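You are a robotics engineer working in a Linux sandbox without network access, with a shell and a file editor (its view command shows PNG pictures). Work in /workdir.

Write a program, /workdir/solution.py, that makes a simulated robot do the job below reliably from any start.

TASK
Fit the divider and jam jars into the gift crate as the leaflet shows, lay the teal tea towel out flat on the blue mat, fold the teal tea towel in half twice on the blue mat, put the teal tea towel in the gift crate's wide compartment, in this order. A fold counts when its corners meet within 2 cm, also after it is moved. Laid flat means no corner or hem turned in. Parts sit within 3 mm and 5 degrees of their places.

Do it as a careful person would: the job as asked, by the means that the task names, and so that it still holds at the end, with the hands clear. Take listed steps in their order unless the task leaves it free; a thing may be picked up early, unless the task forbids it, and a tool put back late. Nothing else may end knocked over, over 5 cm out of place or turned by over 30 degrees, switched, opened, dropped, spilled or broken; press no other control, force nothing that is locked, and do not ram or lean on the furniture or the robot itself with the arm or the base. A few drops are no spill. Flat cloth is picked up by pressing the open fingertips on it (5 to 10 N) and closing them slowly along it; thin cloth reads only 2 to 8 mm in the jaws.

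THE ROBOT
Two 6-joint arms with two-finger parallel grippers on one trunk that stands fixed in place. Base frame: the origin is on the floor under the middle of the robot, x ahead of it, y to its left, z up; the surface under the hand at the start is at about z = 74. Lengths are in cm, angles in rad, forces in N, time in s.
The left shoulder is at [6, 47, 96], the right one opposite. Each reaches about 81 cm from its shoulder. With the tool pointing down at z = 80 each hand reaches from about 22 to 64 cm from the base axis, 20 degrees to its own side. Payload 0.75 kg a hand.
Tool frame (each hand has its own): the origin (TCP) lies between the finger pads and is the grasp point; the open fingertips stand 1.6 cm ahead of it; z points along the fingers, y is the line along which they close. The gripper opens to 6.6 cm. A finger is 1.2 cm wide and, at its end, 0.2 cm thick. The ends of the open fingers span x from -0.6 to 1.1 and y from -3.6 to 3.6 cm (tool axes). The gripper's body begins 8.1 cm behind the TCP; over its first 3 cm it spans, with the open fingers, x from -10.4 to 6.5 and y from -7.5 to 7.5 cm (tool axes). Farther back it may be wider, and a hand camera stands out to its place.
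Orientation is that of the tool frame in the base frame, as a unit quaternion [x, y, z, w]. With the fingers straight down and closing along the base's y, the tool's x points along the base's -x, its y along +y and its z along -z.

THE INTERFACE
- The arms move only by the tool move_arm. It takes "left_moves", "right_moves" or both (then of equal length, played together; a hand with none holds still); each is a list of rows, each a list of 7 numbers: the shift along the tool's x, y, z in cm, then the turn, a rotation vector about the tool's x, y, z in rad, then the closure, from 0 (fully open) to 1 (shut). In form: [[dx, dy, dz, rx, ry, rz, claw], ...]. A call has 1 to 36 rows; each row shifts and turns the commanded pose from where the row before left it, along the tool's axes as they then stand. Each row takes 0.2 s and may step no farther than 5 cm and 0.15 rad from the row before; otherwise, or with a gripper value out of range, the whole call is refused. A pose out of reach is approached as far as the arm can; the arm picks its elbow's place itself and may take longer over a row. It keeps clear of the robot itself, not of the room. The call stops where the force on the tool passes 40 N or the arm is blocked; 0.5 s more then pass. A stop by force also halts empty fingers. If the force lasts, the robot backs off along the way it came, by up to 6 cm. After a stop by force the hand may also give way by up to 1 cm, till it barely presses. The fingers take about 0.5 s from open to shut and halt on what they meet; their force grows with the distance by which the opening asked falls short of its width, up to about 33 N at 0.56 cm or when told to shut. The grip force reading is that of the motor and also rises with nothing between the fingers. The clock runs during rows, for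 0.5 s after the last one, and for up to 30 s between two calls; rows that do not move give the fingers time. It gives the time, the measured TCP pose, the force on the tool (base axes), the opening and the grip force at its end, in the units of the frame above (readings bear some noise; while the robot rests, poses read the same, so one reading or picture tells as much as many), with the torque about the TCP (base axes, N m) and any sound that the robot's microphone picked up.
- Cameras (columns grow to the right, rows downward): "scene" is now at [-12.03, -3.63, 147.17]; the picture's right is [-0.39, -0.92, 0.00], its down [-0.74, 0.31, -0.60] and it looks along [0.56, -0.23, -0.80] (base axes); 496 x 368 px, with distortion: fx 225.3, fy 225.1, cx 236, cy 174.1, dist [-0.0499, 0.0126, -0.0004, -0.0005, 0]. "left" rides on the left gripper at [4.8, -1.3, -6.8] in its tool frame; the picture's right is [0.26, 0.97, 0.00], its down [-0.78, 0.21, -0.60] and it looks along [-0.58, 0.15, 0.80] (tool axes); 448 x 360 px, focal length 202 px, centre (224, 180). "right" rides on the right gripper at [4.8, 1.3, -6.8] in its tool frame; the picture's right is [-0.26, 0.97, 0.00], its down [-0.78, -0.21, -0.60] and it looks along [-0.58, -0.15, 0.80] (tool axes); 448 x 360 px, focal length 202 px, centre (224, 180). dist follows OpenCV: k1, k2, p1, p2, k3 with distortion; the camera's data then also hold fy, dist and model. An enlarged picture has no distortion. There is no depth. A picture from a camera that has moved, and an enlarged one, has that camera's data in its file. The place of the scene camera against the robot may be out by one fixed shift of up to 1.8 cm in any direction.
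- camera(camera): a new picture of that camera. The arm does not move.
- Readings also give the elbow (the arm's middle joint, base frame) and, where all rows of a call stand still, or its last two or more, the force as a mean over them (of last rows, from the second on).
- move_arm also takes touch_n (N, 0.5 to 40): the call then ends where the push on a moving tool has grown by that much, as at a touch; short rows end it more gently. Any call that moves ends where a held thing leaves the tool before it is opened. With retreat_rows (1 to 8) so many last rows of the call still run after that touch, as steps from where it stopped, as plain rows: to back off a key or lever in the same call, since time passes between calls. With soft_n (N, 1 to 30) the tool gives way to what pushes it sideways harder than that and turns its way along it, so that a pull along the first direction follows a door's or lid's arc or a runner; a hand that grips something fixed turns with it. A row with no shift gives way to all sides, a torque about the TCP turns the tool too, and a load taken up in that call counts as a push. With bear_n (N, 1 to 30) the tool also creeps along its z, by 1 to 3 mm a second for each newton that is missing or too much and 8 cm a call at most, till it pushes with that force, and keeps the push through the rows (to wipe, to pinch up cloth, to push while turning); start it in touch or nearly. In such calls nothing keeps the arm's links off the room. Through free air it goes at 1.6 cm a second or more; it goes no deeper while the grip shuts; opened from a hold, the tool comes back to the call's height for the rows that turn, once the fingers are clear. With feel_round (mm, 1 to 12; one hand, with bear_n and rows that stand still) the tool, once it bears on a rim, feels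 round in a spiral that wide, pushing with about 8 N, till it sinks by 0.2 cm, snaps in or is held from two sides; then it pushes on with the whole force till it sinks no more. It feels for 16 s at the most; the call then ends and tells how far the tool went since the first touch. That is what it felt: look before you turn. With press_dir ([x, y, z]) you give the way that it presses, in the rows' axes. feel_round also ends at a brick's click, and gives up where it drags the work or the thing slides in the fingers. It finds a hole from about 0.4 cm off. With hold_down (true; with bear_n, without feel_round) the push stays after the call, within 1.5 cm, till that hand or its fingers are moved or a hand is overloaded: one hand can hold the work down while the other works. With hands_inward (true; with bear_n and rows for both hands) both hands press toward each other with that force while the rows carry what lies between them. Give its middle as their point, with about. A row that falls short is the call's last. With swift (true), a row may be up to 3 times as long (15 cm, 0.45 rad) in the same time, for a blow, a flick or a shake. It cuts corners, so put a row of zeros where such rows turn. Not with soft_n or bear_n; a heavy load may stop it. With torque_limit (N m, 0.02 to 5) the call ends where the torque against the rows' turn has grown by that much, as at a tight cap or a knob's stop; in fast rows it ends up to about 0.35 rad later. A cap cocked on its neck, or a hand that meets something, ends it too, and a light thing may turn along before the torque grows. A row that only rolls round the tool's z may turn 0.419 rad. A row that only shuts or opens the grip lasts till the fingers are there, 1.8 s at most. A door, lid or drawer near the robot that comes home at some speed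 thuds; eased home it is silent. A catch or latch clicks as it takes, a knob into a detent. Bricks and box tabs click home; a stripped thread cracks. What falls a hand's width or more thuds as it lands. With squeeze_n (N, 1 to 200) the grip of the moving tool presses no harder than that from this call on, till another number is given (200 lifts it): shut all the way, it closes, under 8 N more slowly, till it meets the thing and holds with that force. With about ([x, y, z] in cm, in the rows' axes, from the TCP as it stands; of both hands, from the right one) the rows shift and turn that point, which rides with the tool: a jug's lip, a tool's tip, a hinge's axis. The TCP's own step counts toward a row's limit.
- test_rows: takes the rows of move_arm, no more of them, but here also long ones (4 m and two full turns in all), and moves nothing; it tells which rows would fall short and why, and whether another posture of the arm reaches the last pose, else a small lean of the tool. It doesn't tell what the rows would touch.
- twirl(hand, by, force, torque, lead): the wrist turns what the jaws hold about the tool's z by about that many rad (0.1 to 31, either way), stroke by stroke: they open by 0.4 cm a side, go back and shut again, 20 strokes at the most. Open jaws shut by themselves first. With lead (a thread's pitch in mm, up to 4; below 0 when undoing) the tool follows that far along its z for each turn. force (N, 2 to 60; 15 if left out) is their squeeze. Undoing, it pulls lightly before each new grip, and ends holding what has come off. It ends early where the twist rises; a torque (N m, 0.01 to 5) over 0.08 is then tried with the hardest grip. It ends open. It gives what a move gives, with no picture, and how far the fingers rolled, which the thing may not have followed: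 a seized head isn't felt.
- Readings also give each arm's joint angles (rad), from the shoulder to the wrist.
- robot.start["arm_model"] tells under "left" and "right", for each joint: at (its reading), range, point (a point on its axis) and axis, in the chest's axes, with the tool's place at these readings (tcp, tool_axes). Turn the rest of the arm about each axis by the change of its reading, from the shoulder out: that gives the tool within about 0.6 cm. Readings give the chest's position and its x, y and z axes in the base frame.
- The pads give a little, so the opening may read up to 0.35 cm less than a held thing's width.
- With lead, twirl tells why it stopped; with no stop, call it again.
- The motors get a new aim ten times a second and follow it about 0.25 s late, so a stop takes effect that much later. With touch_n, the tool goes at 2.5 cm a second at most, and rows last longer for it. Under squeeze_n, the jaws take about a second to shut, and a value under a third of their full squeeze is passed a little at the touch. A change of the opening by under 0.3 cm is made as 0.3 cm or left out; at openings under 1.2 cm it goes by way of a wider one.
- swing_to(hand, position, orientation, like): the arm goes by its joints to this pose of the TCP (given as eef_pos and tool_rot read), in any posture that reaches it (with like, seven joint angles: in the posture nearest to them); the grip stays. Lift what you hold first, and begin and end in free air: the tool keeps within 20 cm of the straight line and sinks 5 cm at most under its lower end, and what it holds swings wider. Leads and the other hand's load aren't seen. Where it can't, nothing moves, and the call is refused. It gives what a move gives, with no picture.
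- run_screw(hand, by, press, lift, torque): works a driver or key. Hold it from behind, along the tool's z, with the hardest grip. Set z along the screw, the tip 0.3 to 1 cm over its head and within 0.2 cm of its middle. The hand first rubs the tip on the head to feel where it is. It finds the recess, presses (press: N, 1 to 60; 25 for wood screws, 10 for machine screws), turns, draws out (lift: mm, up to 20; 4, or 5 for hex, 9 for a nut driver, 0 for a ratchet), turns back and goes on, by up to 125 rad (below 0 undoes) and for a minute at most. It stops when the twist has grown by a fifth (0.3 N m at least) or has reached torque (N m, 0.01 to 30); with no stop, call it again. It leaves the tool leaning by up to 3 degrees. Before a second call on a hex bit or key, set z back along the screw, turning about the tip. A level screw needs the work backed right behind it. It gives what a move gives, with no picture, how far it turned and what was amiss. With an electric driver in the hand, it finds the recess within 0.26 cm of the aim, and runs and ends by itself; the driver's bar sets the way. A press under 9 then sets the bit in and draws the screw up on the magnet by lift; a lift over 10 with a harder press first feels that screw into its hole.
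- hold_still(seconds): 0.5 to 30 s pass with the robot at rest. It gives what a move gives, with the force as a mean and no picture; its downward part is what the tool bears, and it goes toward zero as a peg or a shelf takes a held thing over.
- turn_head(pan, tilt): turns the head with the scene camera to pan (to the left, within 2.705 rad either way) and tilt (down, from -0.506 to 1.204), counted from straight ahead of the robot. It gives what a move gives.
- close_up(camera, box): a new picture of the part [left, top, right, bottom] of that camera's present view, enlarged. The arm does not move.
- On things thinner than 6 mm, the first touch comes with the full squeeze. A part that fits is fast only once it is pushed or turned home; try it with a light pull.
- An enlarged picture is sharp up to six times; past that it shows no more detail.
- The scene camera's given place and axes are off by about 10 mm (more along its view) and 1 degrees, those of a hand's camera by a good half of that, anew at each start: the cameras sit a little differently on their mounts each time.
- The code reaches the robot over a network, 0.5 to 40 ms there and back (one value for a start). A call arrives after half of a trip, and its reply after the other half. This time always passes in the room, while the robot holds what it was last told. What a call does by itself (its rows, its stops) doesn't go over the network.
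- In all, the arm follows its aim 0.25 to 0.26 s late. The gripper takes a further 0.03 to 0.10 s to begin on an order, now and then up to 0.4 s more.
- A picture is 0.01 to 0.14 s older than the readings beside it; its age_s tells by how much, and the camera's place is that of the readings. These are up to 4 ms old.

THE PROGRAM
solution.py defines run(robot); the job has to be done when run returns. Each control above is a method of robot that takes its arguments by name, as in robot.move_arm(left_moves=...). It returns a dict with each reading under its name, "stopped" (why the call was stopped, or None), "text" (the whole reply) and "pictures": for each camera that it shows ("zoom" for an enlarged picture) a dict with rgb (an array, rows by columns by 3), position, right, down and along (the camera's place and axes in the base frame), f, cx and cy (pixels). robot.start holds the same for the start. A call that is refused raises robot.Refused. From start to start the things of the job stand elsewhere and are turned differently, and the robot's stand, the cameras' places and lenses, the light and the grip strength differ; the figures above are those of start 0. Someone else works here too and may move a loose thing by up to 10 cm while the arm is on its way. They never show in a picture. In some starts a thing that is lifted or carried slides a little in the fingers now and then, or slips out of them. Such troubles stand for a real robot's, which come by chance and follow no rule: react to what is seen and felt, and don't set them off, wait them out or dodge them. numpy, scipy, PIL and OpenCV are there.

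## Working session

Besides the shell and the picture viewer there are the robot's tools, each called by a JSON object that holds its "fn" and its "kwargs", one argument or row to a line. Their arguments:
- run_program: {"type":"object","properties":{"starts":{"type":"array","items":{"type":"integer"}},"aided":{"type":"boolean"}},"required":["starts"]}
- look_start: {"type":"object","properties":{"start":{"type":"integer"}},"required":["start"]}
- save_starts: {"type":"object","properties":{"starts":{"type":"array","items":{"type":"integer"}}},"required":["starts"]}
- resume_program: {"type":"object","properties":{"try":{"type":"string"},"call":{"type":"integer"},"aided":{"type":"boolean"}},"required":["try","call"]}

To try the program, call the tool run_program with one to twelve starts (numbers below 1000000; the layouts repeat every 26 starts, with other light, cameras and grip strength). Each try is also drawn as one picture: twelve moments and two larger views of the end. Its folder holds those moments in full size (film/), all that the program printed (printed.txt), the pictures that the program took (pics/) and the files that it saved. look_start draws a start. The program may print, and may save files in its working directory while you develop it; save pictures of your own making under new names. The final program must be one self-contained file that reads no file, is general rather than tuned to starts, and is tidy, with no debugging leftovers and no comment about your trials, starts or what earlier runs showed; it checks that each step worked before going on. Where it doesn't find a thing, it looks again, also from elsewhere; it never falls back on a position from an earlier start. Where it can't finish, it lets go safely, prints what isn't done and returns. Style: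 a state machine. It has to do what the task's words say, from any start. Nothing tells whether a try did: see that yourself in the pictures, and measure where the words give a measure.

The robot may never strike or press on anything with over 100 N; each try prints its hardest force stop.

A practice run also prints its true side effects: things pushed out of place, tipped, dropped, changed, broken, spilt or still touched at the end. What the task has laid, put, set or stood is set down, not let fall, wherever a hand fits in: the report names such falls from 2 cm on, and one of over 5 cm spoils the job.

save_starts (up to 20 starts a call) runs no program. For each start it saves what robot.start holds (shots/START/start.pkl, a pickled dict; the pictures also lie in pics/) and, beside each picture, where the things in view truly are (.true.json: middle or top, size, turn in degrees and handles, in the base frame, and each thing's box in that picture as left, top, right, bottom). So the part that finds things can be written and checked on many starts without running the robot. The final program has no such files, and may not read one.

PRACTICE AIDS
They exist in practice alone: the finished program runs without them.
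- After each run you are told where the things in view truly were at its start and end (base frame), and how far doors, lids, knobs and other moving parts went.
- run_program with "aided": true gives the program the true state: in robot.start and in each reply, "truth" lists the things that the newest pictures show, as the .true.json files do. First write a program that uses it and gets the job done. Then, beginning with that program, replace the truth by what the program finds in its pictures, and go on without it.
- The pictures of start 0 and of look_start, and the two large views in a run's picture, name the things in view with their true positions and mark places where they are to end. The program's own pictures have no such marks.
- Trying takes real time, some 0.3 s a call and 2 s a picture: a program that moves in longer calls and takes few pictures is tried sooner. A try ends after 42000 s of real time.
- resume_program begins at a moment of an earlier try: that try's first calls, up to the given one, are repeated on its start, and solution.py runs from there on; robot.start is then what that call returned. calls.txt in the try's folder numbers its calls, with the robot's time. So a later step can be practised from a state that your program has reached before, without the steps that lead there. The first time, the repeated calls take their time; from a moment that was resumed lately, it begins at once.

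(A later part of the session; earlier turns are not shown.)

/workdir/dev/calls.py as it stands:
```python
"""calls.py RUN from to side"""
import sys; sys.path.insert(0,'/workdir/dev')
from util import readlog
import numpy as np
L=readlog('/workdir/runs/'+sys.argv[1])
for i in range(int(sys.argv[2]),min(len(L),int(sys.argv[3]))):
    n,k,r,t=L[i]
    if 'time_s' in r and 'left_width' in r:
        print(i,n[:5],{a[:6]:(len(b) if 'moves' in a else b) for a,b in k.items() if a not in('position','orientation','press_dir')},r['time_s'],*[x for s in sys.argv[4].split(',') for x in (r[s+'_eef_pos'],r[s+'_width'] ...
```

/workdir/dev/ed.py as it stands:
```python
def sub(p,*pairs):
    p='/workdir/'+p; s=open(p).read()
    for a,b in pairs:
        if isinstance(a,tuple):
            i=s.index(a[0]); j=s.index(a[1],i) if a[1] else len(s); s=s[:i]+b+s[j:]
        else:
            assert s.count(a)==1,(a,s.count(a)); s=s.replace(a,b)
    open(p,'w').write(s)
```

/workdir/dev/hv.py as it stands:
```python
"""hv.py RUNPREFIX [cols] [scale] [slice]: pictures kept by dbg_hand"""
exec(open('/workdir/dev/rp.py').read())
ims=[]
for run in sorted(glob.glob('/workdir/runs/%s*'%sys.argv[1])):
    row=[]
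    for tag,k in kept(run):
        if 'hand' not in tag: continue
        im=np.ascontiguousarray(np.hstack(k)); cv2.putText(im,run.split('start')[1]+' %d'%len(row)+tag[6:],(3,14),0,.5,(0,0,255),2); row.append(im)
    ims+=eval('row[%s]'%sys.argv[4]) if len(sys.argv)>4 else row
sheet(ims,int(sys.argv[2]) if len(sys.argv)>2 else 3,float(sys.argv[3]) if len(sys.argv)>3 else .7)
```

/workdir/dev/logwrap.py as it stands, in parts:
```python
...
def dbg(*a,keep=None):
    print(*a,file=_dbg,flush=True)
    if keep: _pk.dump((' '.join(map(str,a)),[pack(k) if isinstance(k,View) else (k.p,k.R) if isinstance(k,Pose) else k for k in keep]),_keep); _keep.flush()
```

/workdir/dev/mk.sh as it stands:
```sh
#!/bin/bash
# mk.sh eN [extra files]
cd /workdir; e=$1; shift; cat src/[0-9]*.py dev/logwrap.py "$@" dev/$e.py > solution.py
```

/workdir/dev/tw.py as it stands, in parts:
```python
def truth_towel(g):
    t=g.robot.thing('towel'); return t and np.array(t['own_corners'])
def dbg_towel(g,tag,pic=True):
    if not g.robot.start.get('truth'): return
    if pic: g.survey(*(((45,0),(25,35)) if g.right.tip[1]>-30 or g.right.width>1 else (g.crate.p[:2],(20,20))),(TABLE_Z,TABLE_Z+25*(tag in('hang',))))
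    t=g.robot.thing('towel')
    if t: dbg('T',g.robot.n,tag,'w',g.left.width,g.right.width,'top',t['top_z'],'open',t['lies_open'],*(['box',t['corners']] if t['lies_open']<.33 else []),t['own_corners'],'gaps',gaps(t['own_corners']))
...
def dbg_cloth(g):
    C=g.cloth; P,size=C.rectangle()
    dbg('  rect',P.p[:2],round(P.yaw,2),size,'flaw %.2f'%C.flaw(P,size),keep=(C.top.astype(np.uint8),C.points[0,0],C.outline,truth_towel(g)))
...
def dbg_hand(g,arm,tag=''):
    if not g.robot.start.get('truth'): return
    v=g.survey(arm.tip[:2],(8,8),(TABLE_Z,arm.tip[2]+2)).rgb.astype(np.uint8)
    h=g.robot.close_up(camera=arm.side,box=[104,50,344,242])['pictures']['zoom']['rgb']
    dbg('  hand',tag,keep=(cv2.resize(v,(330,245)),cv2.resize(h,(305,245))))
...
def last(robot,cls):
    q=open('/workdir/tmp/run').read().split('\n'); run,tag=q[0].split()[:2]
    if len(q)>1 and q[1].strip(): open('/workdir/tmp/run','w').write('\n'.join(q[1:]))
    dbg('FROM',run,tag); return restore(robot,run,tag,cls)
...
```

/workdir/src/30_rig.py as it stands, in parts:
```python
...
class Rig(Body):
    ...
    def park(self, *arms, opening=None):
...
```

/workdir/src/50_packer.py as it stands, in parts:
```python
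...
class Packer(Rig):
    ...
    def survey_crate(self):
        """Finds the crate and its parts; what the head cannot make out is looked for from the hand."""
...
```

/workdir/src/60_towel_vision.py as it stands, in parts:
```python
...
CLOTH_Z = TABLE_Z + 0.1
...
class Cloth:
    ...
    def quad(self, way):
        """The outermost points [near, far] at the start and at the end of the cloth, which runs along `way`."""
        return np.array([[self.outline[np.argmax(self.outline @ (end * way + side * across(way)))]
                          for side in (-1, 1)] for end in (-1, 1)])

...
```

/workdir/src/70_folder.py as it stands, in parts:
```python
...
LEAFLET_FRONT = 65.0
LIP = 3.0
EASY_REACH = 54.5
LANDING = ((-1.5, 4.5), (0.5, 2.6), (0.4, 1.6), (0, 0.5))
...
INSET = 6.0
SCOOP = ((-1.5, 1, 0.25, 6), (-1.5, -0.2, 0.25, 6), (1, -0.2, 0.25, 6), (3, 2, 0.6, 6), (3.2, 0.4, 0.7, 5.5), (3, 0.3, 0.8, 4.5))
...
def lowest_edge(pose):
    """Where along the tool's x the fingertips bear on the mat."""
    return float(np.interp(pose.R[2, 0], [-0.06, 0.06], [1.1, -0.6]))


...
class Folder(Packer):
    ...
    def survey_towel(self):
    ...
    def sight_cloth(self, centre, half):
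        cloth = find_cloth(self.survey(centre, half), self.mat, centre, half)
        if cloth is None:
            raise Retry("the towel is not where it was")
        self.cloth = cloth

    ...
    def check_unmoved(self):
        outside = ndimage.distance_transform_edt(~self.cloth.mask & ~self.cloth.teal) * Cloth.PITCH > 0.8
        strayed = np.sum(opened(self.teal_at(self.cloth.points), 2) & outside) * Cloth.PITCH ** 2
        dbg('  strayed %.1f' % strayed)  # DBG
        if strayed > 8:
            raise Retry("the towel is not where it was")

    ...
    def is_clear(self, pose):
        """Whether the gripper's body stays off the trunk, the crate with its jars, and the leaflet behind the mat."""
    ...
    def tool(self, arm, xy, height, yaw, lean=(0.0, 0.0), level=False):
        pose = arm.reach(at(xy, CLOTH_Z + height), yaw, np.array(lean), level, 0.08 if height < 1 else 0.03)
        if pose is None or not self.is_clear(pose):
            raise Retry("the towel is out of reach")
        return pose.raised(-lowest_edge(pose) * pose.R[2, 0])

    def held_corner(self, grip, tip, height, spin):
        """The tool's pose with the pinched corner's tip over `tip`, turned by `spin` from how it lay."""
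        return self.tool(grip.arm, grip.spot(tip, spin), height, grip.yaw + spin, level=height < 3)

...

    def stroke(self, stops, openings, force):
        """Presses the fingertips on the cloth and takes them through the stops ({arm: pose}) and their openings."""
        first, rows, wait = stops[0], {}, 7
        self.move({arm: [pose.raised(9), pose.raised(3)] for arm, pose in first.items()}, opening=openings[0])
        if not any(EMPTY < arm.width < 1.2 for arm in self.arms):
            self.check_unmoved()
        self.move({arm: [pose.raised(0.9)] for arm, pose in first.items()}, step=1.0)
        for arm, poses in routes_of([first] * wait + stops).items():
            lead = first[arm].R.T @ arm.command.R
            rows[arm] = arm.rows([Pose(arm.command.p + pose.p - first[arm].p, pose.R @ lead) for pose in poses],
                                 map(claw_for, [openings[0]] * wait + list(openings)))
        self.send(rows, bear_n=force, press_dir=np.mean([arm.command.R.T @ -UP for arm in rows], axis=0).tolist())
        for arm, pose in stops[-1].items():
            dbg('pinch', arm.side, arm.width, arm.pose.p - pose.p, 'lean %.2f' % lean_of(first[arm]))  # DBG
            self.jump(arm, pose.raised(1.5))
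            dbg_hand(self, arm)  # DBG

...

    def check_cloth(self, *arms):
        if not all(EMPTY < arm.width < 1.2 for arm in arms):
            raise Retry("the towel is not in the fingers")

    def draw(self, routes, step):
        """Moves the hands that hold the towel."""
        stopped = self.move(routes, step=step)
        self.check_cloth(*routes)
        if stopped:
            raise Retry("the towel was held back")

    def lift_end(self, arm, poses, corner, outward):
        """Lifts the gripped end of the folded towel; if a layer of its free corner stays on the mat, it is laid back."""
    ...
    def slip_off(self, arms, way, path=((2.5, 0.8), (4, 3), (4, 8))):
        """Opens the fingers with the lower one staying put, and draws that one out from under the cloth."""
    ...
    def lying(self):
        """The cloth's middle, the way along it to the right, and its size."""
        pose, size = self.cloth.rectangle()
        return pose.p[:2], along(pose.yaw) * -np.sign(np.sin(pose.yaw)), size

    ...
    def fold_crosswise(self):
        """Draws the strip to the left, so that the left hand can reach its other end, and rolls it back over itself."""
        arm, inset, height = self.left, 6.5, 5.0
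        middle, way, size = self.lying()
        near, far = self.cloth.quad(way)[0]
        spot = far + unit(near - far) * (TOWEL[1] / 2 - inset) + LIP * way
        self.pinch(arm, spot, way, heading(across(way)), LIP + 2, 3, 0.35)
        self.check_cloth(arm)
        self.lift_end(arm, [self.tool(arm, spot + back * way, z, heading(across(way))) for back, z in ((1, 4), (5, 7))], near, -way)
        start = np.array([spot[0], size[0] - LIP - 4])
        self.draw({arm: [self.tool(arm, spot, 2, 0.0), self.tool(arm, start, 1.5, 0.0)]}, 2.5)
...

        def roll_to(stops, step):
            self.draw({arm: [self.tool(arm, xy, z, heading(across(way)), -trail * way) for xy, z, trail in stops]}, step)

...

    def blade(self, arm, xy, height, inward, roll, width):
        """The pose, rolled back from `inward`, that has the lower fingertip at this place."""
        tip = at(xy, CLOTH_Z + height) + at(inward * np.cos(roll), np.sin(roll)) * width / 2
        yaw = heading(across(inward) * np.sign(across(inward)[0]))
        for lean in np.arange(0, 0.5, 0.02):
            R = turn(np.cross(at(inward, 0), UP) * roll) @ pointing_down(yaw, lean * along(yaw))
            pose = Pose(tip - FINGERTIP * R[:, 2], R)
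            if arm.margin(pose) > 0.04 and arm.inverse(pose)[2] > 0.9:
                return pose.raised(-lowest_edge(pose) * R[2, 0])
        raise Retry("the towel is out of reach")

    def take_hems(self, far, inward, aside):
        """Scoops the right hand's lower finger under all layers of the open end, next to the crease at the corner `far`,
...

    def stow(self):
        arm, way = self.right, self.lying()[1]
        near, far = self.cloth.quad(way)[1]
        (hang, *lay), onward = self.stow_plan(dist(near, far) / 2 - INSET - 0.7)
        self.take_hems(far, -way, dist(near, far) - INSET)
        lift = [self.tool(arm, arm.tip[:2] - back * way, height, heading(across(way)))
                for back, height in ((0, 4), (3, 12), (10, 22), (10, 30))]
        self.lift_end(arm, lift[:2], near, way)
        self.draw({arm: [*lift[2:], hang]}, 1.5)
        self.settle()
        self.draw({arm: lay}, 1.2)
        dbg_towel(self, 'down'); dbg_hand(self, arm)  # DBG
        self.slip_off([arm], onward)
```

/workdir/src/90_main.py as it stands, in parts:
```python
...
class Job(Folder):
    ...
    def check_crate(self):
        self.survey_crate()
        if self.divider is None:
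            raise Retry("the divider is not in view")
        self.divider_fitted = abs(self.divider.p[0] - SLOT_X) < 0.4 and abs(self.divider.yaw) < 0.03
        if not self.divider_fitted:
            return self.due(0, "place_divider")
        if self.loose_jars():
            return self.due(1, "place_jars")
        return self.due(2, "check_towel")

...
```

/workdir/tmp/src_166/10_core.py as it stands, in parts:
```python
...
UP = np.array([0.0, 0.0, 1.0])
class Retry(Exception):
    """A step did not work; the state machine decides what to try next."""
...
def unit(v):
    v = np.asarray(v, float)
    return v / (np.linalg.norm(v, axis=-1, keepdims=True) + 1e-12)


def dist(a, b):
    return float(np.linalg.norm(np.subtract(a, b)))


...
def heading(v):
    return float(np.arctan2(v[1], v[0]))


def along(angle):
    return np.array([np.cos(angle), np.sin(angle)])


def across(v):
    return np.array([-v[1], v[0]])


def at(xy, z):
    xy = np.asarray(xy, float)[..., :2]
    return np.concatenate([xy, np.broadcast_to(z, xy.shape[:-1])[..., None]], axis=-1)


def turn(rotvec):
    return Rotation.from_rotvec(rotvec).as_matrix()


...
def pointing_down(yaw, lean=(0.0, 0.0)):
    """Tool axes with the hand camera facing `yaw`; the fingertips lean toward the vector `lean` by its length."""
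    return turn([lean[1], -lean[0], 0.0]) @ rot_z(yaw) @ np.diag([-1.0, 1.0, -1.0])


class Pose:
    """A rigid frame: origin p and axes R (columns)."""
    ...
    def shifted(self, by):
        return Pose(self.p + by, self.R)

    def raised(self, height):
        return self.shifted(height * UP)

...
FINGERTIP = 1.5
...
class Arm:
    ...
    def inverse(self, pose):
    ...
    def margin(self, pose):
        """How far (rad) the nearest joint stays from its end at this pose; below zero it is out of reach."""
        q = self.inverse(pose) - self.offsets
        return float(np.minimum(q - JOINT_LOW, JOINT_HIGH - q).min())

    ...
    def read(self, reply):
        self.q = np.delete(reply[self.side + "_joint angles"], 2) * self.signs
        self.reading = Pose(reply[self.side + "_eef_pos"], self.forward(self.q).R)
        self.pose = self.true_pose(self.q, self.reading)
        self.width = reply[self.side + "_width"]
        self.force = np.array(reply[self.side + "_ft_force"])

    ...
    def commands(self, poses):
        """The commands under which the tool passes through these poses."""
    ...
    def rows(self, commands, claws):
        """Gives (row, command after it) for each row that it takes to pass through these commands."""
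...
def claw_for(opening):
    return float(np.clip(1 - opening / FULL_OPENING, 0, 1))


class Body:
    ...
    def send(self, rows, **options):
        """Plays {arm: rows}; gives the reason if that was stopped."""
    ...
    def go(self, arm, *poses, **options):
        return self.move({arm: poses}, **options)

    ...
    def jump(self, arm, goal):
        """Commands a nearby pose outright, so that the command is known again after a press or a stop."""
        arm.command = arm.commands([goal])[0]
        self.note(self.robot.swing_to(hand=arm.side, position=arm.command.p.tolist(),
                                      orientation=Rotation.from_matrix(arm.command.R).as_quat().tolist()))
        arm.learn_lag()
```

View /workdir/tmp/m.png

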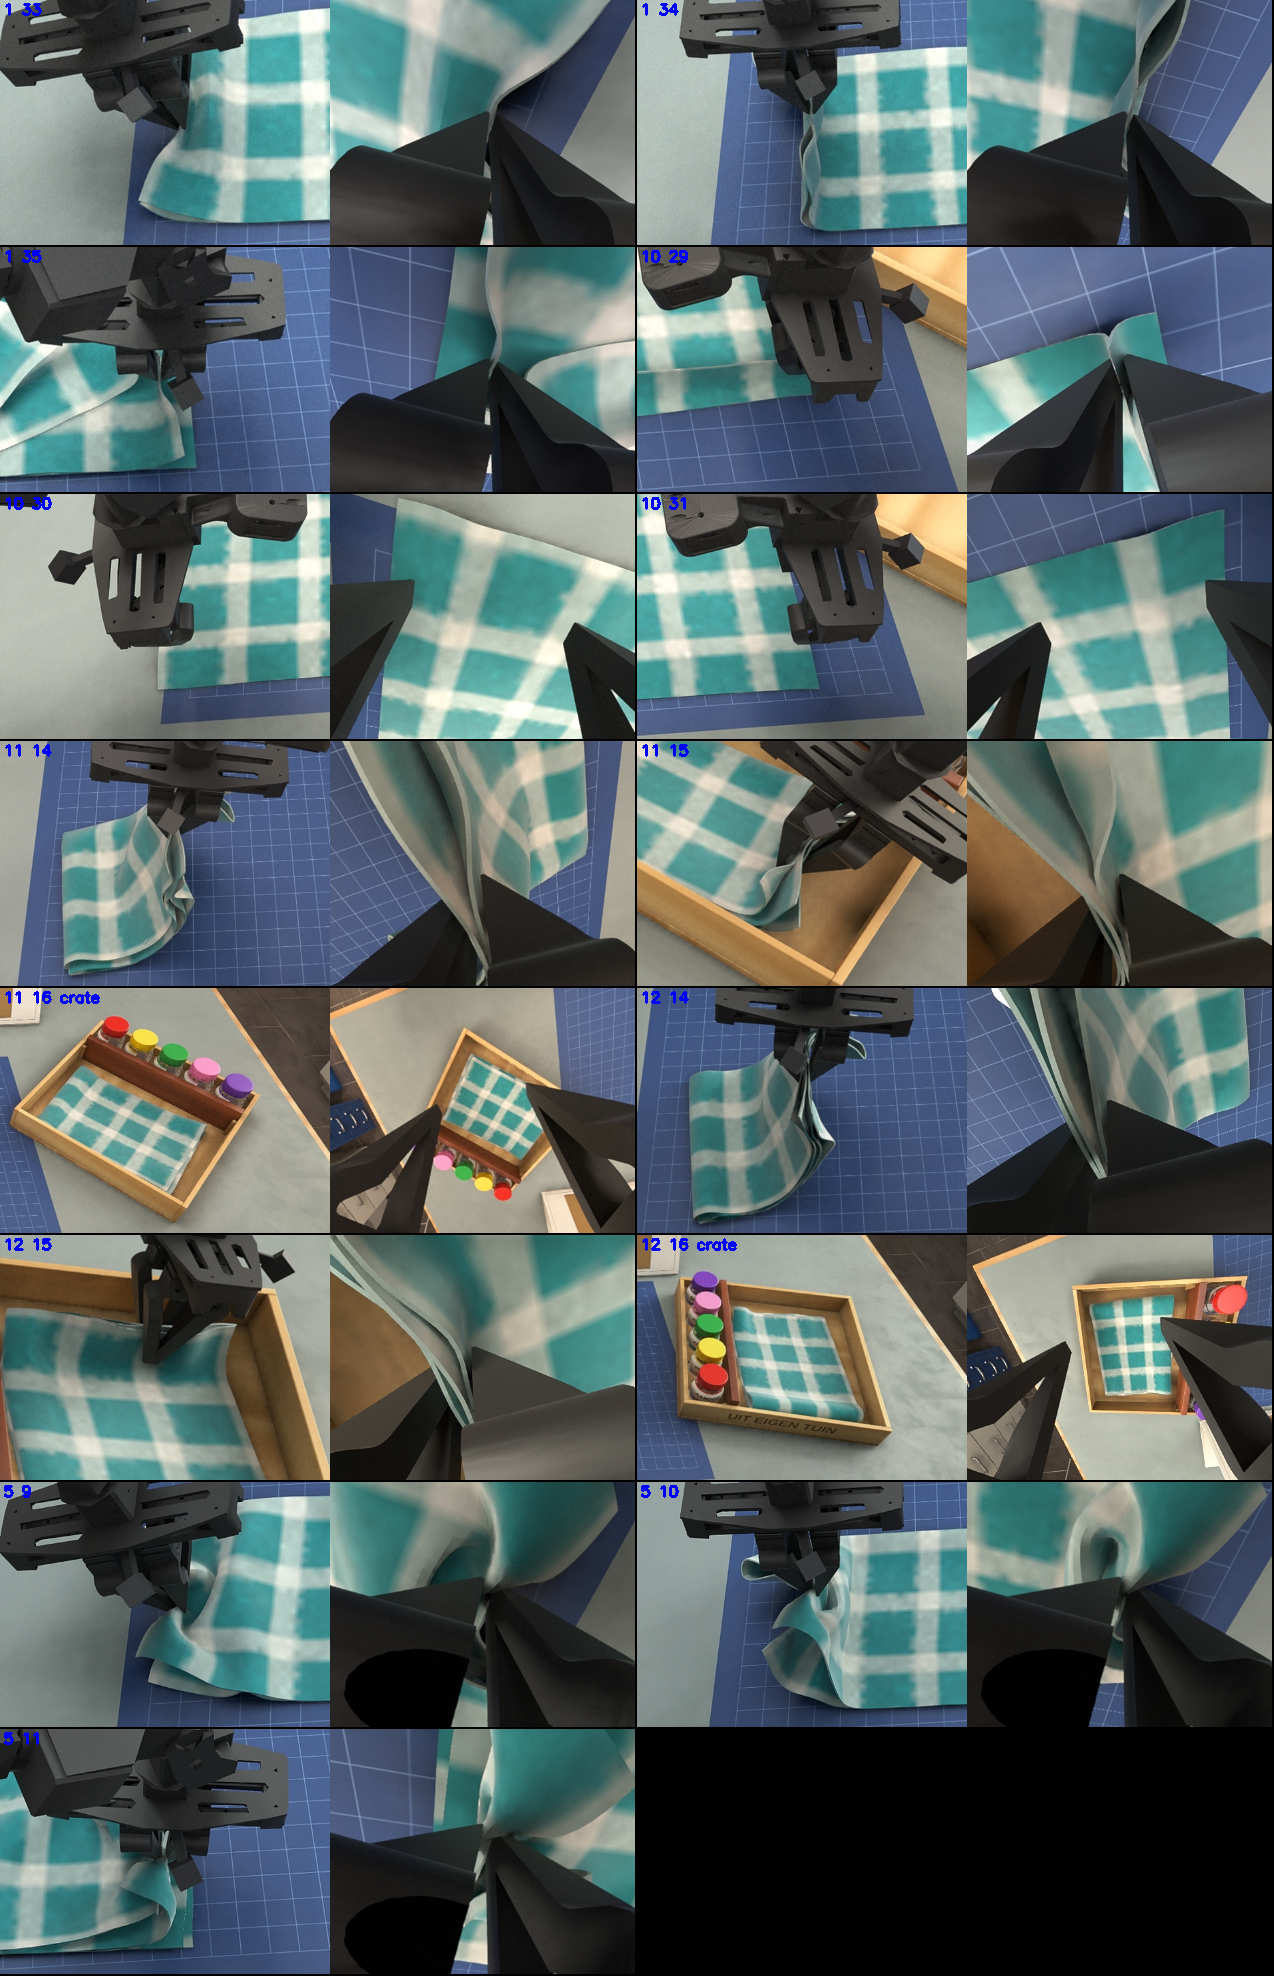

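```bash
cd /workdir && sed -i "s#'/workdir/runs/%s\*'%sys.argv\[1\]#'/workdir/runs/%s'%(sys.argv[1]+'*'*('start' not in sys.argv[1]))#" dev/hv.py && python3 - <<'EOF'
exec(open('/workdir/dev/ed.py').read())
s=open('src/70_folder.py').read()
i=s.index("    def blade(self"); j=s.index("    def stow(self)")
s=s[:i]+s[j:]
open('src/70_folder.py','w').write(s)
sub('src/70_folder.py',
("    def check_cloth(self, *arms):",'''    def take_hems(self, arm, near, far, inward, helper=None):
        """Scoops the lower finger under all layers of the folded towel's end, next to the crease at the corner `far`,
        where they stand highest, slides it toward the free corners and shuts. The helper pins the towel meanwhile."""
        nearward, aside = unit(near - far), dist(near, far) - INSET

        def pose(aside, depth, height, roll, width):
            return self.blade(arm, far + depth * inward + aside * nearward, height, inward, roll, width)

        def sweep(*keys):
            keys = [*np.concatenate([np.linspace(a, b, 7)[1:] for a, b in zip(keys, keys[1:])]), keys[-1]]
            self.send({arm: arm.rows(arm.commands([pose(*key) for key in keys]), [claw_for(key[-1]) for key in keys])})

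        scoop, bite = [(1.5, *key) for key in SCOOP], (aside, 3.7, 0.3, 0.8, 4.5)
        first = pose(*scoop[0])
        pin = helper and self.blade(helper, far + 8.5 * inward + 2.5 * nearward, 0.1, -inward, 0.8, 0)
        self.go(arm, first.raised(8), first.raised(2), opening=scoop[0][-1])
        self.check_unmoved()
        self.go(arm, first, step=1.0)
        sweep(*scoop)
        dbg_hand(self, arm, 'scooped')  # DBG
        if helper:
            self.go(helper, pin.shifted(at(8 * inward, 9)), pin.raised(2.5), opening=0)
            self.go(helper, pin, step=0.5, free=False)
        sweep(*np.linspace(scoop[-1], (aside, *SCOOP[-1]), 3), bite)
        sweep(bite, (aside, 3.7, 0.6, 0.8, 0))
        dbg('pinch', arm.width, arm.tip); dbg_hand(self, arm, 'shut'); dbg_towel(self, 'held', False)  # DBG
        if helper:
            self.go(helper, pin.raised(2), pin.shifted(at(8 * inward, 9)), step=1.5)
            self.park(helper)
        self.check_cloth(arm)

    def check_cloth(self, *arms):'''),
("    def held_corner(self, grip",'''    def blade(self, arm, xy, height, inward, roll, width):
        """The pose, rolled back from `inward`, that has the lower fingertip at this place."""
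        tip = at(xy, CLOTH_Z + height) + at(inward * np.cos(roll), np.sin(roll)) * width / 2
        yaw = heading(across(inward) * np.sign(across(inward)[0]))
        for lean in np.arange(0, 0.5, 0.02):
            R = turn(np.cross(at(inward, 0), UP) * roll) @ pointing_down(yaw, lean * along(yaw))
            pose = Pose(tip - FINGERTIP * R[:, 2], R)
            if arm.margin(pose) > 0.04 and arm.inverse(pose)[2] > 0.9 and self.is_clear(pose):
                return pose.raised(-lowest_edge(pose) * R[2, 0])
        raise Retry("the towel is out of reach")

    def held_corner(self, grip'''),
("self.take_hems(far, -way, dist(near, far) - INSET)","self.take_hems(arm, near, far, -way, self.left)"),
(("        arm, inset, height = self.left, 6.5, 5.0","        def roll_to("),'''        arm, height = self.left, 5.0
        middle, way, size = self.lying()
        near, far = self.cloth.quad(way)[0]
        self.take_hems(arm, near, far, way)
        spot, yaw = arm.tip[:2], heading(across(way))
        self.lift_end(arm, [self.tool(arm, spot + 2 * way, 4, yaw)], near, -way)
        start = np.array([spot[0], size[0] - 9])
        self.draw({arm: [self.tool(arm, spot, 2, 0.0), self.tool(arm, start, 1.5, 0.0)]}, 2.5)
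        self.sight_cloth(middle + start - spot, size[::-1] / 2 + 6)
        dbg_towel(self, 'dragged', False); dbg_cloth(self)  # DBG
        way = self.lying()[1]
        corner = self.cloth.quad(way)[1, 0]
        inset, lip = (arm.tip[:2] - corner) @ across(way), size[0] - (corner - arm.tip[:2]) @ way
        dbg('  inset %.1f lip %.1f' % (inset, lip), way)  # DBG
        end = corner + inset * across(way) - (lip + 0.8) * way

'''),
("LIP = 3.0\n",""),
)
sub('src/90_main.py',("        self.survey_crate()\n        self.stow()","        if getattr(self, 'halt', 0): return None  # DBG\n        self.survey_crate()\n        self.stow()"))
EOF
bash dev/mk.sh res dev/tw.py; printf "168_start5 260\n168_start1 375\n" > tmp/run
cat > dev/f2.sh <<'EOF'
#!/bin/bash
# f2.sh RUNGLOB: fold 2 and stow summary
for d in /workdir/runs/$1*; do echo == ${d##*/}; sed -n '/STATE second_fold/,$p' $d/dbg.txt | grep -E "${2:-RETRY|pinch|inset|behind 0.[1-9]|behind 1|T .* (see|held|lifted|dragged|stowed)|edges}" | sed -E 's/np.float64//g; s/, 74\.[0-3]\]/]/g; s/, /,/g; s/box \[\[[^ ]*\]\] //; s/top .* open [0-9.]+ //; s/^T [0-9]+ //' | cut -c1-150; done
EOF
```

```text
(no output)
```

{"fn": "resume_program", "kwargs": {
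  "try": "168_start5",
  "call": 260,
  "aided": true
}}

```text
start 5: the program ran to its end; ended at 445 s after 44 calls; force stops 2, the hardest at 40 N; side effects: none; picture: runs/177_start5/film.png
truly, at the start (base frame, cm): crate divider middle [48.3, -49.6, 77.0], turned -99.0 degrees; strawberry jam jar middle [50.9, -62.0, 78.0], turned -99.0 degrees; quince jam jar middle [56.1, -56.3, 78.0], turned -99.0 degrees; gooseberry jam jar middle [42.0, -60.6, 78.0], turned -99.0 degrees; rhubarb jam jar middle [38.8, -53.5, 78.0], turned -99.0 degrees; blackberry jam jar middle [47.5, -54.9, 78.0], turned -99.0 degrees; teal tea towel middle [44.6, 22.6, 75.5], its own corners [[52.3, 6.1, 74.1], [65.0, 17.6, 74.1], [25.3, 25.0, 74.1], [32.0, 13.9, 74.1]], 37% lying open; blue mat top [45.0, -7.0, 74.0], turned -90.0 degrees; gift crate's wide compartment top [47.3, -55.6, 74.6], turned -99.0 degrees; gift crate middle [47.9, -52.1, 76.1], turned -99.0 degrees
truly, at the end (base frame, cm): crate divider middle [49.2, -44.4, 77.0], turned -99.0 degrees; strawberry jam jar middle [39.4, -39.2, 78.0], turned -99.0 degrees; quince jam jar middle [44.5, -40.1, 78.0], turned -99.0 degrees; gooseberry jam jar middle [49.9, -40.9, 78.0], turned -100.0 degrees; rhubarb jam jar middle [55.1, -41.9, 78.0], turned -99.0 degrees; blackberry jam jar middle [60.3, -42.6, 78.0], turned -100.0 degrees; teal tea towel middle [34.8, -5.3, 74.2], its own corners [[22.1, 14.4, 74.1], [22.2, 14.6, 74.2], [31.3, -28.1, 74.3], [31.2, -28.4, 74.1]], 50% lying open; blue mat top [45.0, -7.0, 74.0], turned -90.0 degrees; gift crate's wide compartment top [47.5, -55.4, 74.6], turned -99.0 degrees; gift crate middle [48.0, -51.9, 76.1], turned -99.0 degrees
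second_fold: the towel is not in the fingers
second_fold: the towel is out of reach
second_fold: the towel is out of reach
second_fold: the towel is out of reach
Not done: fold the towel again, put the towel in the crate
```

```bash
cd /workdir && bash dev/f2.sh 177; python3 dev/hv.py 177 3 0.75
```

```text
== 177_start5
pinch 0.0 [35.83 14.53 74.69]
held w 0.0 2.45 [[22.2,14.3],[22.4,14.5],[31.3,-28.1],[31.2,-28.4]] gaps [0.3,0.4]
RETRY second_fold the towel is not in the fingers
see w 0.0 2.45 [[22.1,14.2],[22.2,14.5],[31.3,-28.1],[31.2,-28.4]] gaps [0.3,0.4]
  edges [16.5 15.6] [44.5 43.2] 1.4
RETRY second_fold the towel is out of reach
see w 4.54 2.45 [[22.1,14.4],[22.2,14.6],[31.3,-28.1],[31.2,-28.4]] gaps [0.2,0.4]
  edges [16.6 15.5] [45.2 43.6] 1.1
RETRY second_fold the towel is out of reach
see w 6.05 2.45 [[22.1,14.4],[22.2,14.6],[31.3,-28.1],[31.2,-28.4]] gaps [0.2,0.4]
  edges [16.6 15.5] [45.2 43.5] 1.1
RETRY second_fold the towel is out of reach
see w 6.05 2.45 [[22.1,14.4],[22.2,14.6],[31.3,-28.1],[31.2,-28.4]] gaps [0.2,0.4]
  edges [16.5 15.5] [45.2 43.5] 1.1
```

View /workdir/tmp/m.png

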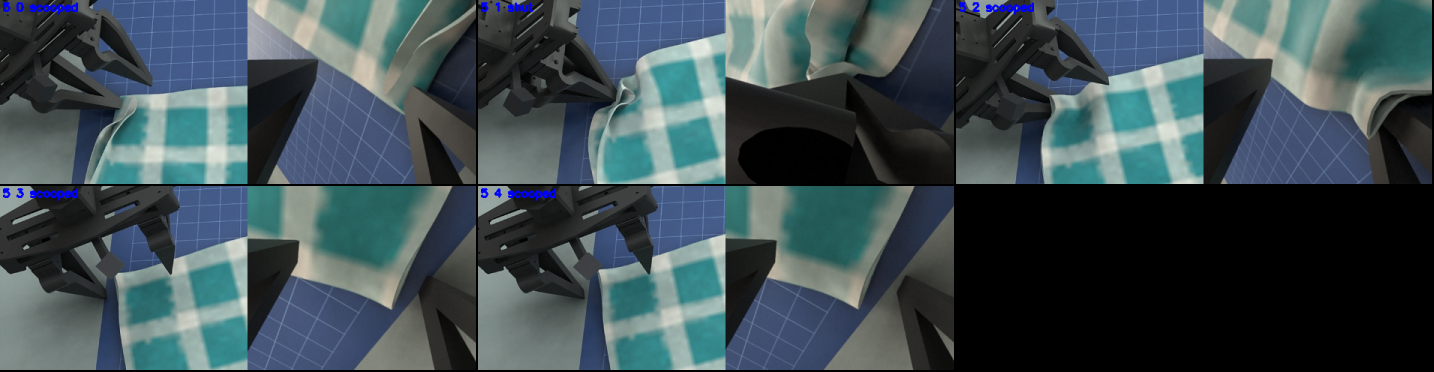

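```bash
cd /workdir && python3 dev/calls.py 177_start5 3 9 left | cut -c1-150; python3 dev/calls.py 177_start5 18 40 left | grep -v "right_" | cut -c1-190; cat > dev/e63.py <<'EOF'
V={}
exec(open('/workdir/tmp/more.py').read())
def run(robot):
    A=open('/workdir/tmp/run').readline().split()[2:]; g,_=last(robot,Job)
    for v in A:
        arm=g.left if v[0]=='L' else g.right
        S,inset=V[v[1]],float(v[2:] or 6)
        g.survey_towel(); way=g.lying()[1]; near,far=g.cloth.quad(way)[int(v[0]!='L')]; inward=way if v[0]=='L' else -way; c0=truth_towel(g); ix=[0,1] if v[0]=='L' else [3,2]
        pose=lambda d,h,r,w:g.blade(arm,near+d*inward+inset*unit(far-near),h,inward,r,w)
        S=[(-1.5,1,*S[0][2:]),*S]; first=pose(*S[0]); g.go(arm,first.raised(8),first.raised(2),opening=S[0][-1]); g.go(arm,first,step=1)
        keys=[*np.concatenate([np.linspace(a,b,7)[1:] for a,b in zip(S,S[1:])]),S[-1]]
        g.send({arm:arm.rows(arm.commands([pose(*k) for k in keys]),[claw_for(k[-1]) for k in keys])})
        p=arm.pose; up=g.tool(arm,arm.tip[:2]+2*inward,6,heading(across(way))); g.go(arm,up,step=1)
        dbg_hand(g,arm,v); c=truth_towel(g)
        print(v,arm.width,(c[ix,2]-arm.tip[2]).round(1),end='; ')
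        g.go(arm,pose(2.5,1,.5,0),step=1); g.slip_off([arm],-inward)
EOF
cat > tmp/more.py <<'EOF'
V['a']=[(-1.5,-0.2,0.25,5),(1,-0.2,0.25,4),(3,1.5,0.3,2.5),(3.3,0.3,0.3,2),(3.3,0.4,0.3,0)]
V['b']=[(-1.5,-0.2,0.15,6),(2,-0.2,0.15,5),(3.3,1.5,0.3,2.5),(3.6,0.3,0.3,2),(3.6,0.4,0.3,0)]
V['c']=[(-1.5,-0.2,0.25,5),(1.5,-0.2,0.25,5),(2.5,0.6,0.3,4),(2.9,0,0.3,3),(3.4,1,0.3,2.5),(3.6,0.3,0.3,2),(3.6,0.4,0.3,0)]
EOF
bash dev/mk.sh e63 dev/tw.py; printf "168_start5 260 La Ra Lb Rb Lc Rc\n" > tmp/run
```

```text
4 move_ {'left_m': 16} 380.4 [45.02, 17.09, 78.72] 5.98 0.1 [3.6, -1.9, 5.3]  
6 move_ {'left_m': 2} 381.4 [44.83, 17.17, 76.84] 5.98 0.1 [3.2, -2.1, 5.3]  
7 move_ {'left_m': 31} 388.6 [44.72, 14.21, 77.12] 4.39 0.0 [2.7, -2.8, 6.2]  
19 move_ {'left_m': 2} 406.2 [37.11, 16.03, 76.88] 5.98 0.1 [3.4, -3.0, 5.4]  
20 move_ {'left_m': 31} 413.0 [37.38, 13.02, 76.95] 4.54 0.1 [2.2, -2.6, 4.5]  
26 move_ {'left_m': 16} 423.7 [37.51, 16.86, 78.99] 6.05 0.1 [3.6, -1.7, 6.1]  
28 move_ {'left_m': 3} 424.8 [37.08, 16.72, 77.01] 6.05 0.1 [3.9, -1.9, 3.8]  
29 move_ {'left_m': 31} 427.5 [37.31, 16.43, 76.14] 6.05 0.3 [8.0, -6.0, 3.5] stopped in row 11 (left hand): the force on the to stopped in row 11 (left hand): the force on the tool passed i
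35 move_ {'left_m': 16} 435.8 [37.81, 17.56, 78.75] 6.05 0.1 [3.2, -1.8, 5.3]  stops so far: 1, the hardest at 40 N
37 move_ {'left_m': 3} 436.9 [37.04, 17.01, 76.86] 6.05 0.2 [4.1, -1.9, 4.8]  stops so far: 1, the hardest at 40 N
38 move_ {'left_m': 31} 439.4 [36.97, 16.91, 76.11] 6.08 2.5 [4.4, -2.8, 6.6] stopped in row 10 (left hand): the force on the to stopped in row 10 (left hand): the force on the tool passed i
```

{"fn": "resume_program", "kwargs": {
  "try": "168_start5",
  "call": 260,
  "aided": true
}}

```text
start 5: the program crashed; ended at 448 s after 45 calls; force stops 4, the hardest at 44 N; side effects: none; picture: runs/178_start5/film.png
truly, at the start (base frame, cm): crate divider middle [48.3, -49.6, 77.0], turned -99.0 degrees; strawberry jam jar middle [50.9, -62.0, 78.0], turned -99.0 degrees; quince jam jar middle [56.1, -56.3, 78.0], turned -99.0 degrees; gooseberry jam jar middle [42.0, -60.6, 78.0], turned -99.0 degrees; rhubarb jam jar middle [38.8, -53.5, 78.0], turned -99.0 degrees; blackberry jam jar middle [47.5, -54.9, 78.0], turned -99.0 degrees; teal tea towel middle [44.6, 22.6, 75.5], its own corners [[52.3, 6.1, 74.1], [65.0, 17.6, 74.1], [25.3, 25.0, 74.1], [32.0, 13.9, 74.1]], 37% lying open; blue mat top [45.0, -7.0, 74.0], turned -90.0 degrees; gift crate's wide compartment top [47.3, -55.6, 74.6], turned -99.0 degrees; gift crate middle [47.9, -52.1, 76.1], turned -99.0 degrees
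truly, at the end (base frame, cm): crate divider middle [49.2, -44.4, 77.0], turned -99.0 degrees; strawberry jam jar middle [39.4, -39.2, 78.0], turned -99.0 degrees; quince jam jar middle [44.5, -40.1, 78.0], turned -99.0 degrees; gooseberry jam jar middle [49.9, -40.9, 78.0], turned -100.0 degrees; blackberry jam jar middle [60.3, -42.6, 78.0], turned -100.0 degrees; teal tea towel middle [37.4, -4.7, 74.2], its own corners [[29.7, 17.9, 74.1], [29.6, 17.8, 74.3], [29.7, -27.2, 74.3], [29.5, -27.4, 74.1]], 52% lying open; blue mat top [45.0, -7.0, 74.0], turned -90.0 degrees; gift crate's wide compartment top [47.5, -55.4, 74.6], turned -99.0 degrees; gift crate middle [48.0, -51.9, 76.1], turned -99.0 degrees
La 4.14 [-6.8 -6.7]; Ra 3.96 [-6.6 -6.4]; Lb 5.33 [-6.8 -6.6]; Rb 5.36 [-6.5 -6.3]; Traceback (most recent call last):
  File "<frozen runpy>", line 203, in _run_module_as_main
  File "<frozen runpy>", line 88, in _run_code
  File "solution.py", line 1916, in run
    g.go(arm,pose(2.5,1,.5,0),step=1); g.slip_off([arm],-inward)
             ~~~~^^^^^^^^^^^^
  File "solution.py", line 1909, in <lambda>
    pose=lambda d,h,r,w:g.blade(arm,near+d*inward+inset*unit(far-near),h,inward,r,w)
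                        ~~~~~~~^^^^^^^^^^^^^^^^^^^^^^^^^^^^^^^^^^^^^^^^^^^^^^^^^^^^^
  File "solution.py", line 1347, in blade
    raise Retry("the towel is out of reach")
<run_path>.Retry: the towel is out of reach
```

```bash
cd /workdir && python3 dev/hv.py 178 3 0.75
```

```text
(no output)
```

View /workdir/tmp/m.png

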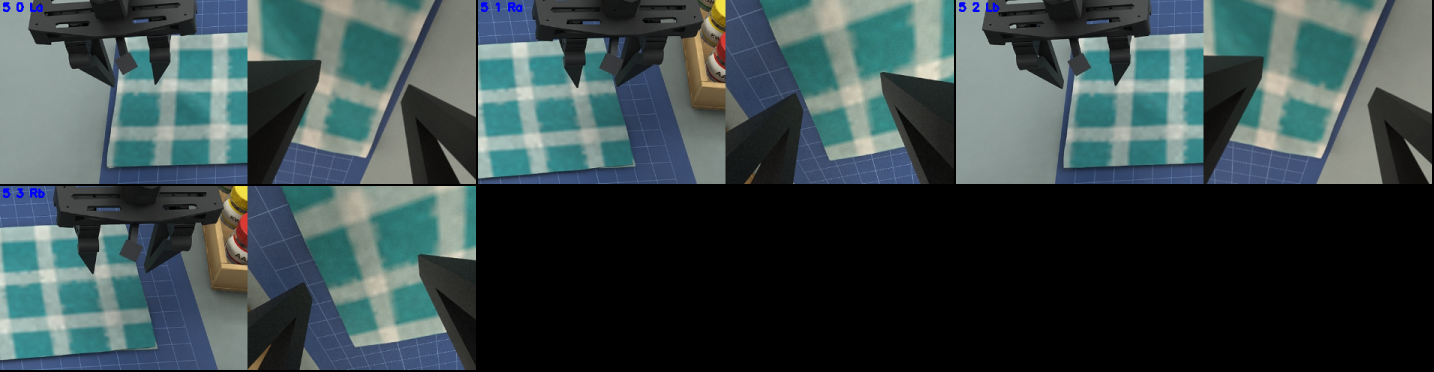

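```bash
cd /workdir && python3 - <<'EOF'
exec(open('/workdir/dev/ed.py').read())
sub('src/70_folder.py',
("def stroke(self, stops, openings, force):","def stroke(self, stops, openings, force, leave=1.5 * UP):"),
("self.jump(arm, pose.raised(1.5))","self.jump(arm, pose.shifted(leave))"))
sub('dev/e63.py',(("        S=[(-1.5,1,","        g.send("),'''        k=np.linspace(S[0],S[1],9); g.stroke([{arm:pose(*q)} for q in k],k[:,-1],2,at(.3*inward,.2)); S=[np.add(S[1],(.3,.2,0,0)),*S[2:]]
        keys=[*np.concatenate([np.linspace(a,b,7)[1:] for a,b in zip(S,S[1:])]),S[-1]]
'''),("g.go(arm,pose(2.5,1,.5,0),step=1)","g.go(arm,pose(2,1,.3,0),step=1)"))
EOF
cat > tmp/more.py <<'EOF'
V['a']=[(-1.2,0,0.25,5),(1,0,0.25,4),(3,1.5,0.3,2.5),(3.3,0.3,0.3,2),(3.3,0.4,0.3,0)]
V['b']=[(-1.2,0,0.15,6),(2,0,0.15,5),(3.3,1.5,0.3,2.5),(3.6,0.3,0.3,2),(3.6,0.4,0.3,0)]
V['c']=[(-1.2,0,0.25,5),(1.5,0,0.25,5),(2.5,0.6,0.3,4),(2.9,0.1,0.3,3),(3.4,1,0.3,2.5),(3.6,0.3,0.3,2),(3.6,0.4,0.3,0)]
EOF
bash dev/mk.sh e63 dev/tw.py; printf "168_start5 260 La Ra Lb Rb Lc Rc\n" > tmp/run
```

```text
(no output)
```

{"fn": "resume_program", "kwargs": {
  "try": "168_start5",
  "call": 260,
  "aided": true
}}

```text
start 5: the program ran to its end; ended at 535 s after 102 calls; force stops 0; side effects: none; picture: runs/179_start5/film.png
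truly, at the start (base frame, cm): crate divider middle [48.3, -49.6, 77.0], turned -99.0 degrees; strawberry jam jar middle [50.9, -62.0, 78.0], turned -99.0 degrees; quince jam jar middle [56.1, -56.3, 78.0], turned -99.0 degrees; gooseberry jam jar middle [42.0, -60.6, 78.0], turned -99.0 degrees; rhubarb jam jar middle [38.8, -53.5, 78.0], turned -99.0 degrees; blackberry jam jar middle [47.5, -54.9, 78.0], turned -99.0 degrees; teal tea towel middle [44.6, 22.6, 75.5], its own corners [[52.3, 6.1, 74.1], [65.0, 17.6, 74.1], [25.3, 25.0, 74.1], [32.0, 13.9, 74.1]], 37% lying open; blue mat top [45.0, -7.0, 74.0], turned -90.0 degrees; gift crate's wide compartment top [47.3, -55.6, 74.6], turned -99.0 degrees; gift crate middle [47.9, -52.1, 76.1], turned -99.0 degrees
truly, at the end (base frame, cm): crate divider middle [49.2, -44.4, 77.0], turned -99.0 degrees; strawberry jam jar middle [39.4, -39.2, 78.0], turned -99.0 degrees; quince jam jar middle [44.5, -40.1, 78.0], turned -99.0 degrees; blackberry jam jar middle [60.3, -42.6, 78.0], turned -100.0 degrees; teal tea towel middle [36.5, -4.4, 74.3], its own corners [[30.4, 18.2, 74.1], [29.9, 18.3, 74.2], [28.9, -26.5, 74.1], [28.5, -26.3, 74.1]], 49% lying open; blue mat top [45.0, -7.0, 74.0], turned -90.0 degrees; gift crate's wide compartment top [47.5, -55.4, 74.6], turned -99.0 degrees; gift crate middle [48.0, -51.9, 76.1], turned -99.0 degrees
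La 0.29 [-0.3  0.8]; Ra 0.25 [1.6 2.7]; Lb 0.29 [-0.   1.9]; Rb 0.36 [0.3 1.4]; Lc 0.36 [-0.3  0.6]; Rc 0.18 [-5.7  0.6];
```

```bash
cd /workdir && python3 dev/hv.py 179 3 0.75; grep pinch runs/179*/dbg.txt
```

```text
pinch left 4.07 [-0.19  0.51  0.18] lean 0.25
pinch right 4.03 [-0.32 -0.9   0.13] lean 0.25
pinch left 5.0 [-0.41  0.66  0.17] lean 0.15
pinch right 5.04 [-0.59 -0.54  0.2 ] lean 0.15
pinch left 5.08 [0.49 0.46 0.21] lean 0.25
pinch right 5.0 [0.41 0.01 0.32] lean 0.25
```

View /workdir/tmp/m.png

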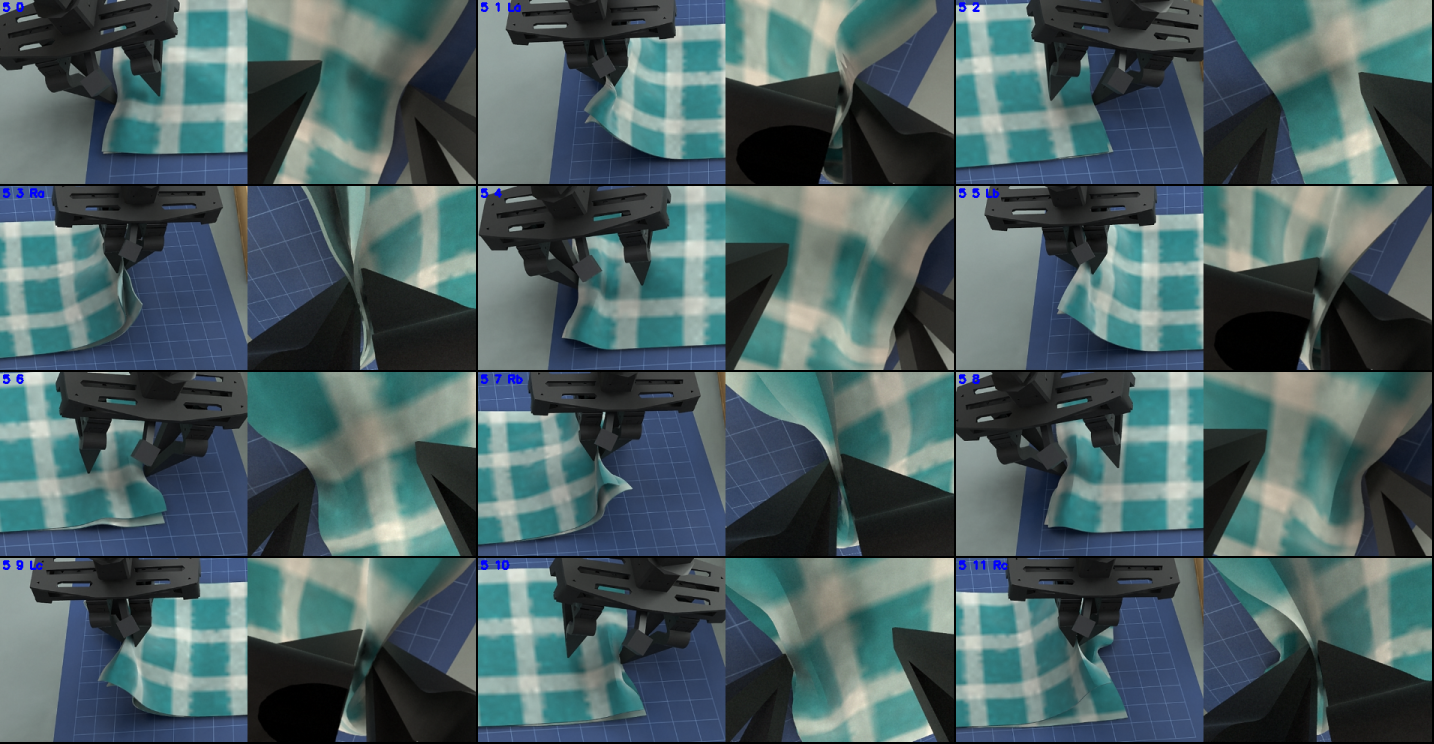

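```bash
cd /workdir && cat >> tmp/more.py <<'EOF'
V['d']=[(-1.2,0,.25,5),(1,0,.25,4),(2.7,1.5,.25,3),(4.2,3,.2,2),(4.2,.4,.2,1.8),(4.2,.5,.2,0)]
V['e']=[(-1.2,0,.25,5),(1,0,.25,4),(3,1.5,.3,2.5),(3.2,.8,.3,0),(4,3,.1,0),(3.6,2,.1,1.5),(3.6,.4,.1,1.5),(4,.4,.1,0)]
EOF
printf "168_start5 260 Ld Rd Ld Rd\n168_start5 260 Le Re Le Re\n" > tmp/run
```

```text
(no output)
```

{"fn": "resume_program", "kwargs": {
  "try": "168_start5",
  "call": 260,
  "aided": true
}}

```text
start 5: the program ran to its end; ended at 481 s after 68 calls; force stops 0; side effects: none; picture: runs/180_start5/film.png
truly, at the start (base frame, cm): crate divider middle [48.3, -49.6, 77.0], turned -99.0 degrees; strawberry jam jar middle [50.9, -62.0, 78.0], turned -99.0 degrees; quince jam jar middle [56.1, -56.3, 78.0], turned -99.0 degrees; gooseberry jam jar middle [42.0, -60.6, 78.0], turned -99.0 degrees; rhubarb jam jar middle [38.8, -53.5, 78.0], turned -99.0 degrees; blackberry jam jar middle [47.5, -54.9, 78.0], turned -99.0 degrees; teal tea towel middle [44.6, 22.6, 75.5], its own corners [[52.3, 6.1, 74.1], [65.0, 17.6, 74.1], [25.3, 25.0, 74.1], [32.0, 13.9, 74.1]], 37% lying open; blue mat top [45.0, -7.0, 74.0], turned -90.0 degrees; gift crate's wide compartment top [47.3, -55.6, 74.6], turned -99.0 degrees; gift crate middle [47.9, -52.1, 76.1], turned -99.0 degrees
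truly, at the end (base frame, cm): crate divider middle [49.2, -44.4, 77.0], turned -99.0 degrees; strawberry jam jar middle [39.4, -39.2, 78.0], turned -99.0 degrees; quince jam jar middle [44.5, -40.1, 78.0], turned -99.0 degrees; rhubarb jam jar middle [55.1, -41.9, 78.0], turned -99.0 degrees; blackberry jam jar middle [60.3, -42.6, 78.0], turned -100.0 degrees; teal tea towel middle [37.6, -5.4, 74.3], its own corners [[30.6, 17.4, 74.1], [29.7, 9.8, 74.7], [30.3, -28.1, 74.2], [29.4, -27.3, 74.1]], 51% lying open; blue mat top [45.0, -7.0, 74.0], turned -90.0 degrees; gift crate's wide compartment top [47.5, -55.4, 74.6], turned -99.0 degrees; gift crate middle [48.0, -51.9, 76.1], turned -99.0 degrees
Ld 0.25 [-1.1 -5.1]; Rd 0.14 [-6.   3.1]; Ld 0.0 [-5.9 -5.3]; Rd 0.18 [-6.   0.6];
```

{"fn": "resume_program", "kwargs": {
  "try": "168_start5",
  "call": 260,
  "aided": true
}}

```text
start 5: the program ran to its end; ended at 506 s after 72 calls; force stops 1, the hardest at 40 N; side effects: none; picture: runs/181_start5/film.png
truly, at the start (base frame, cm): crate divider middle [48.3, -49.6, 77.0], turned -99.0 degrees; strawberry jam jar middle [50.9, -62.0, 78.0], turned -99.0 degrees; quince jam jar middle [56.1, -56.3, 78.0], turned -99.0 degrees; gooseberry jam jar middle [42.0, -60.6, 78.0], turned -99.0 degrees; rhubarb jam jar middle [38.8, -53.5, 78.0], turned -99.0 degrees; blackberry jam jar middle [47.5, -54.9, 78.0], turned -99.0 degrees; teal tea towel middle [44.6, 22.6, 75.5], its own corners [[52.3, 6.1, 74.1], [65.0, 17.6, 74.1], [25.3, 25.0, 74.1], [32.0, 13.9, 74.1]], 37% lying open; blue mat top [45.0, -7.0, 74.0], turned -90.0 degrees; gift crate's wide compartment top [47.3, -55.6, 74.6], turned -99.0 degrees; gift crate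 middle [47.9, -52.1, 76.1], turned -99.0 degrees
truly, at the end (base frame, cm): crate divider middle [49.2, -44.4, 77.0], turned -99.0 degrees; strawberry jam jar middle [39.4, -39.2, 78.0], turned -99.0 degrees; quince jam jar middle [44.5, -40.1, 78.0], turned -99.0 degrees; gooseberry jam jar middle [49.9, -40.9, 78.0], turned -100.0 degrees; blackberry jam jar middle [60.3, -42.6, 78.0], turned -100.0 degrees; teal tea towel middle [36.8, -4.8, 74.2], its own corners [[29.1, 17.7, 74.1], [28.9, 17.4, 74.2], [29.7, -27.9, 74.1], [28.2, -26.5, 74.1]], 50% lying open; blue mat top [45.0, -7.0, 74.0], turned -90.0 degrees; gift crate's wide compartment top [47.5, -55.4, 74.6], turned -99.0 degrees; gift crate middle [48.0, -51.9, 76.1], turned -99.0 degrees
Le 0.32 [0.1 0.1]; Re 0.22 [3.1 4.5]; Le 0.18 [-6.  4.]; Re 0.18 [-6.3  2. ];
```

```bash
cd /workdir && python3 dev/hv.py '18[01]' 4 0.6 1::2
```

```text
(no output)
```

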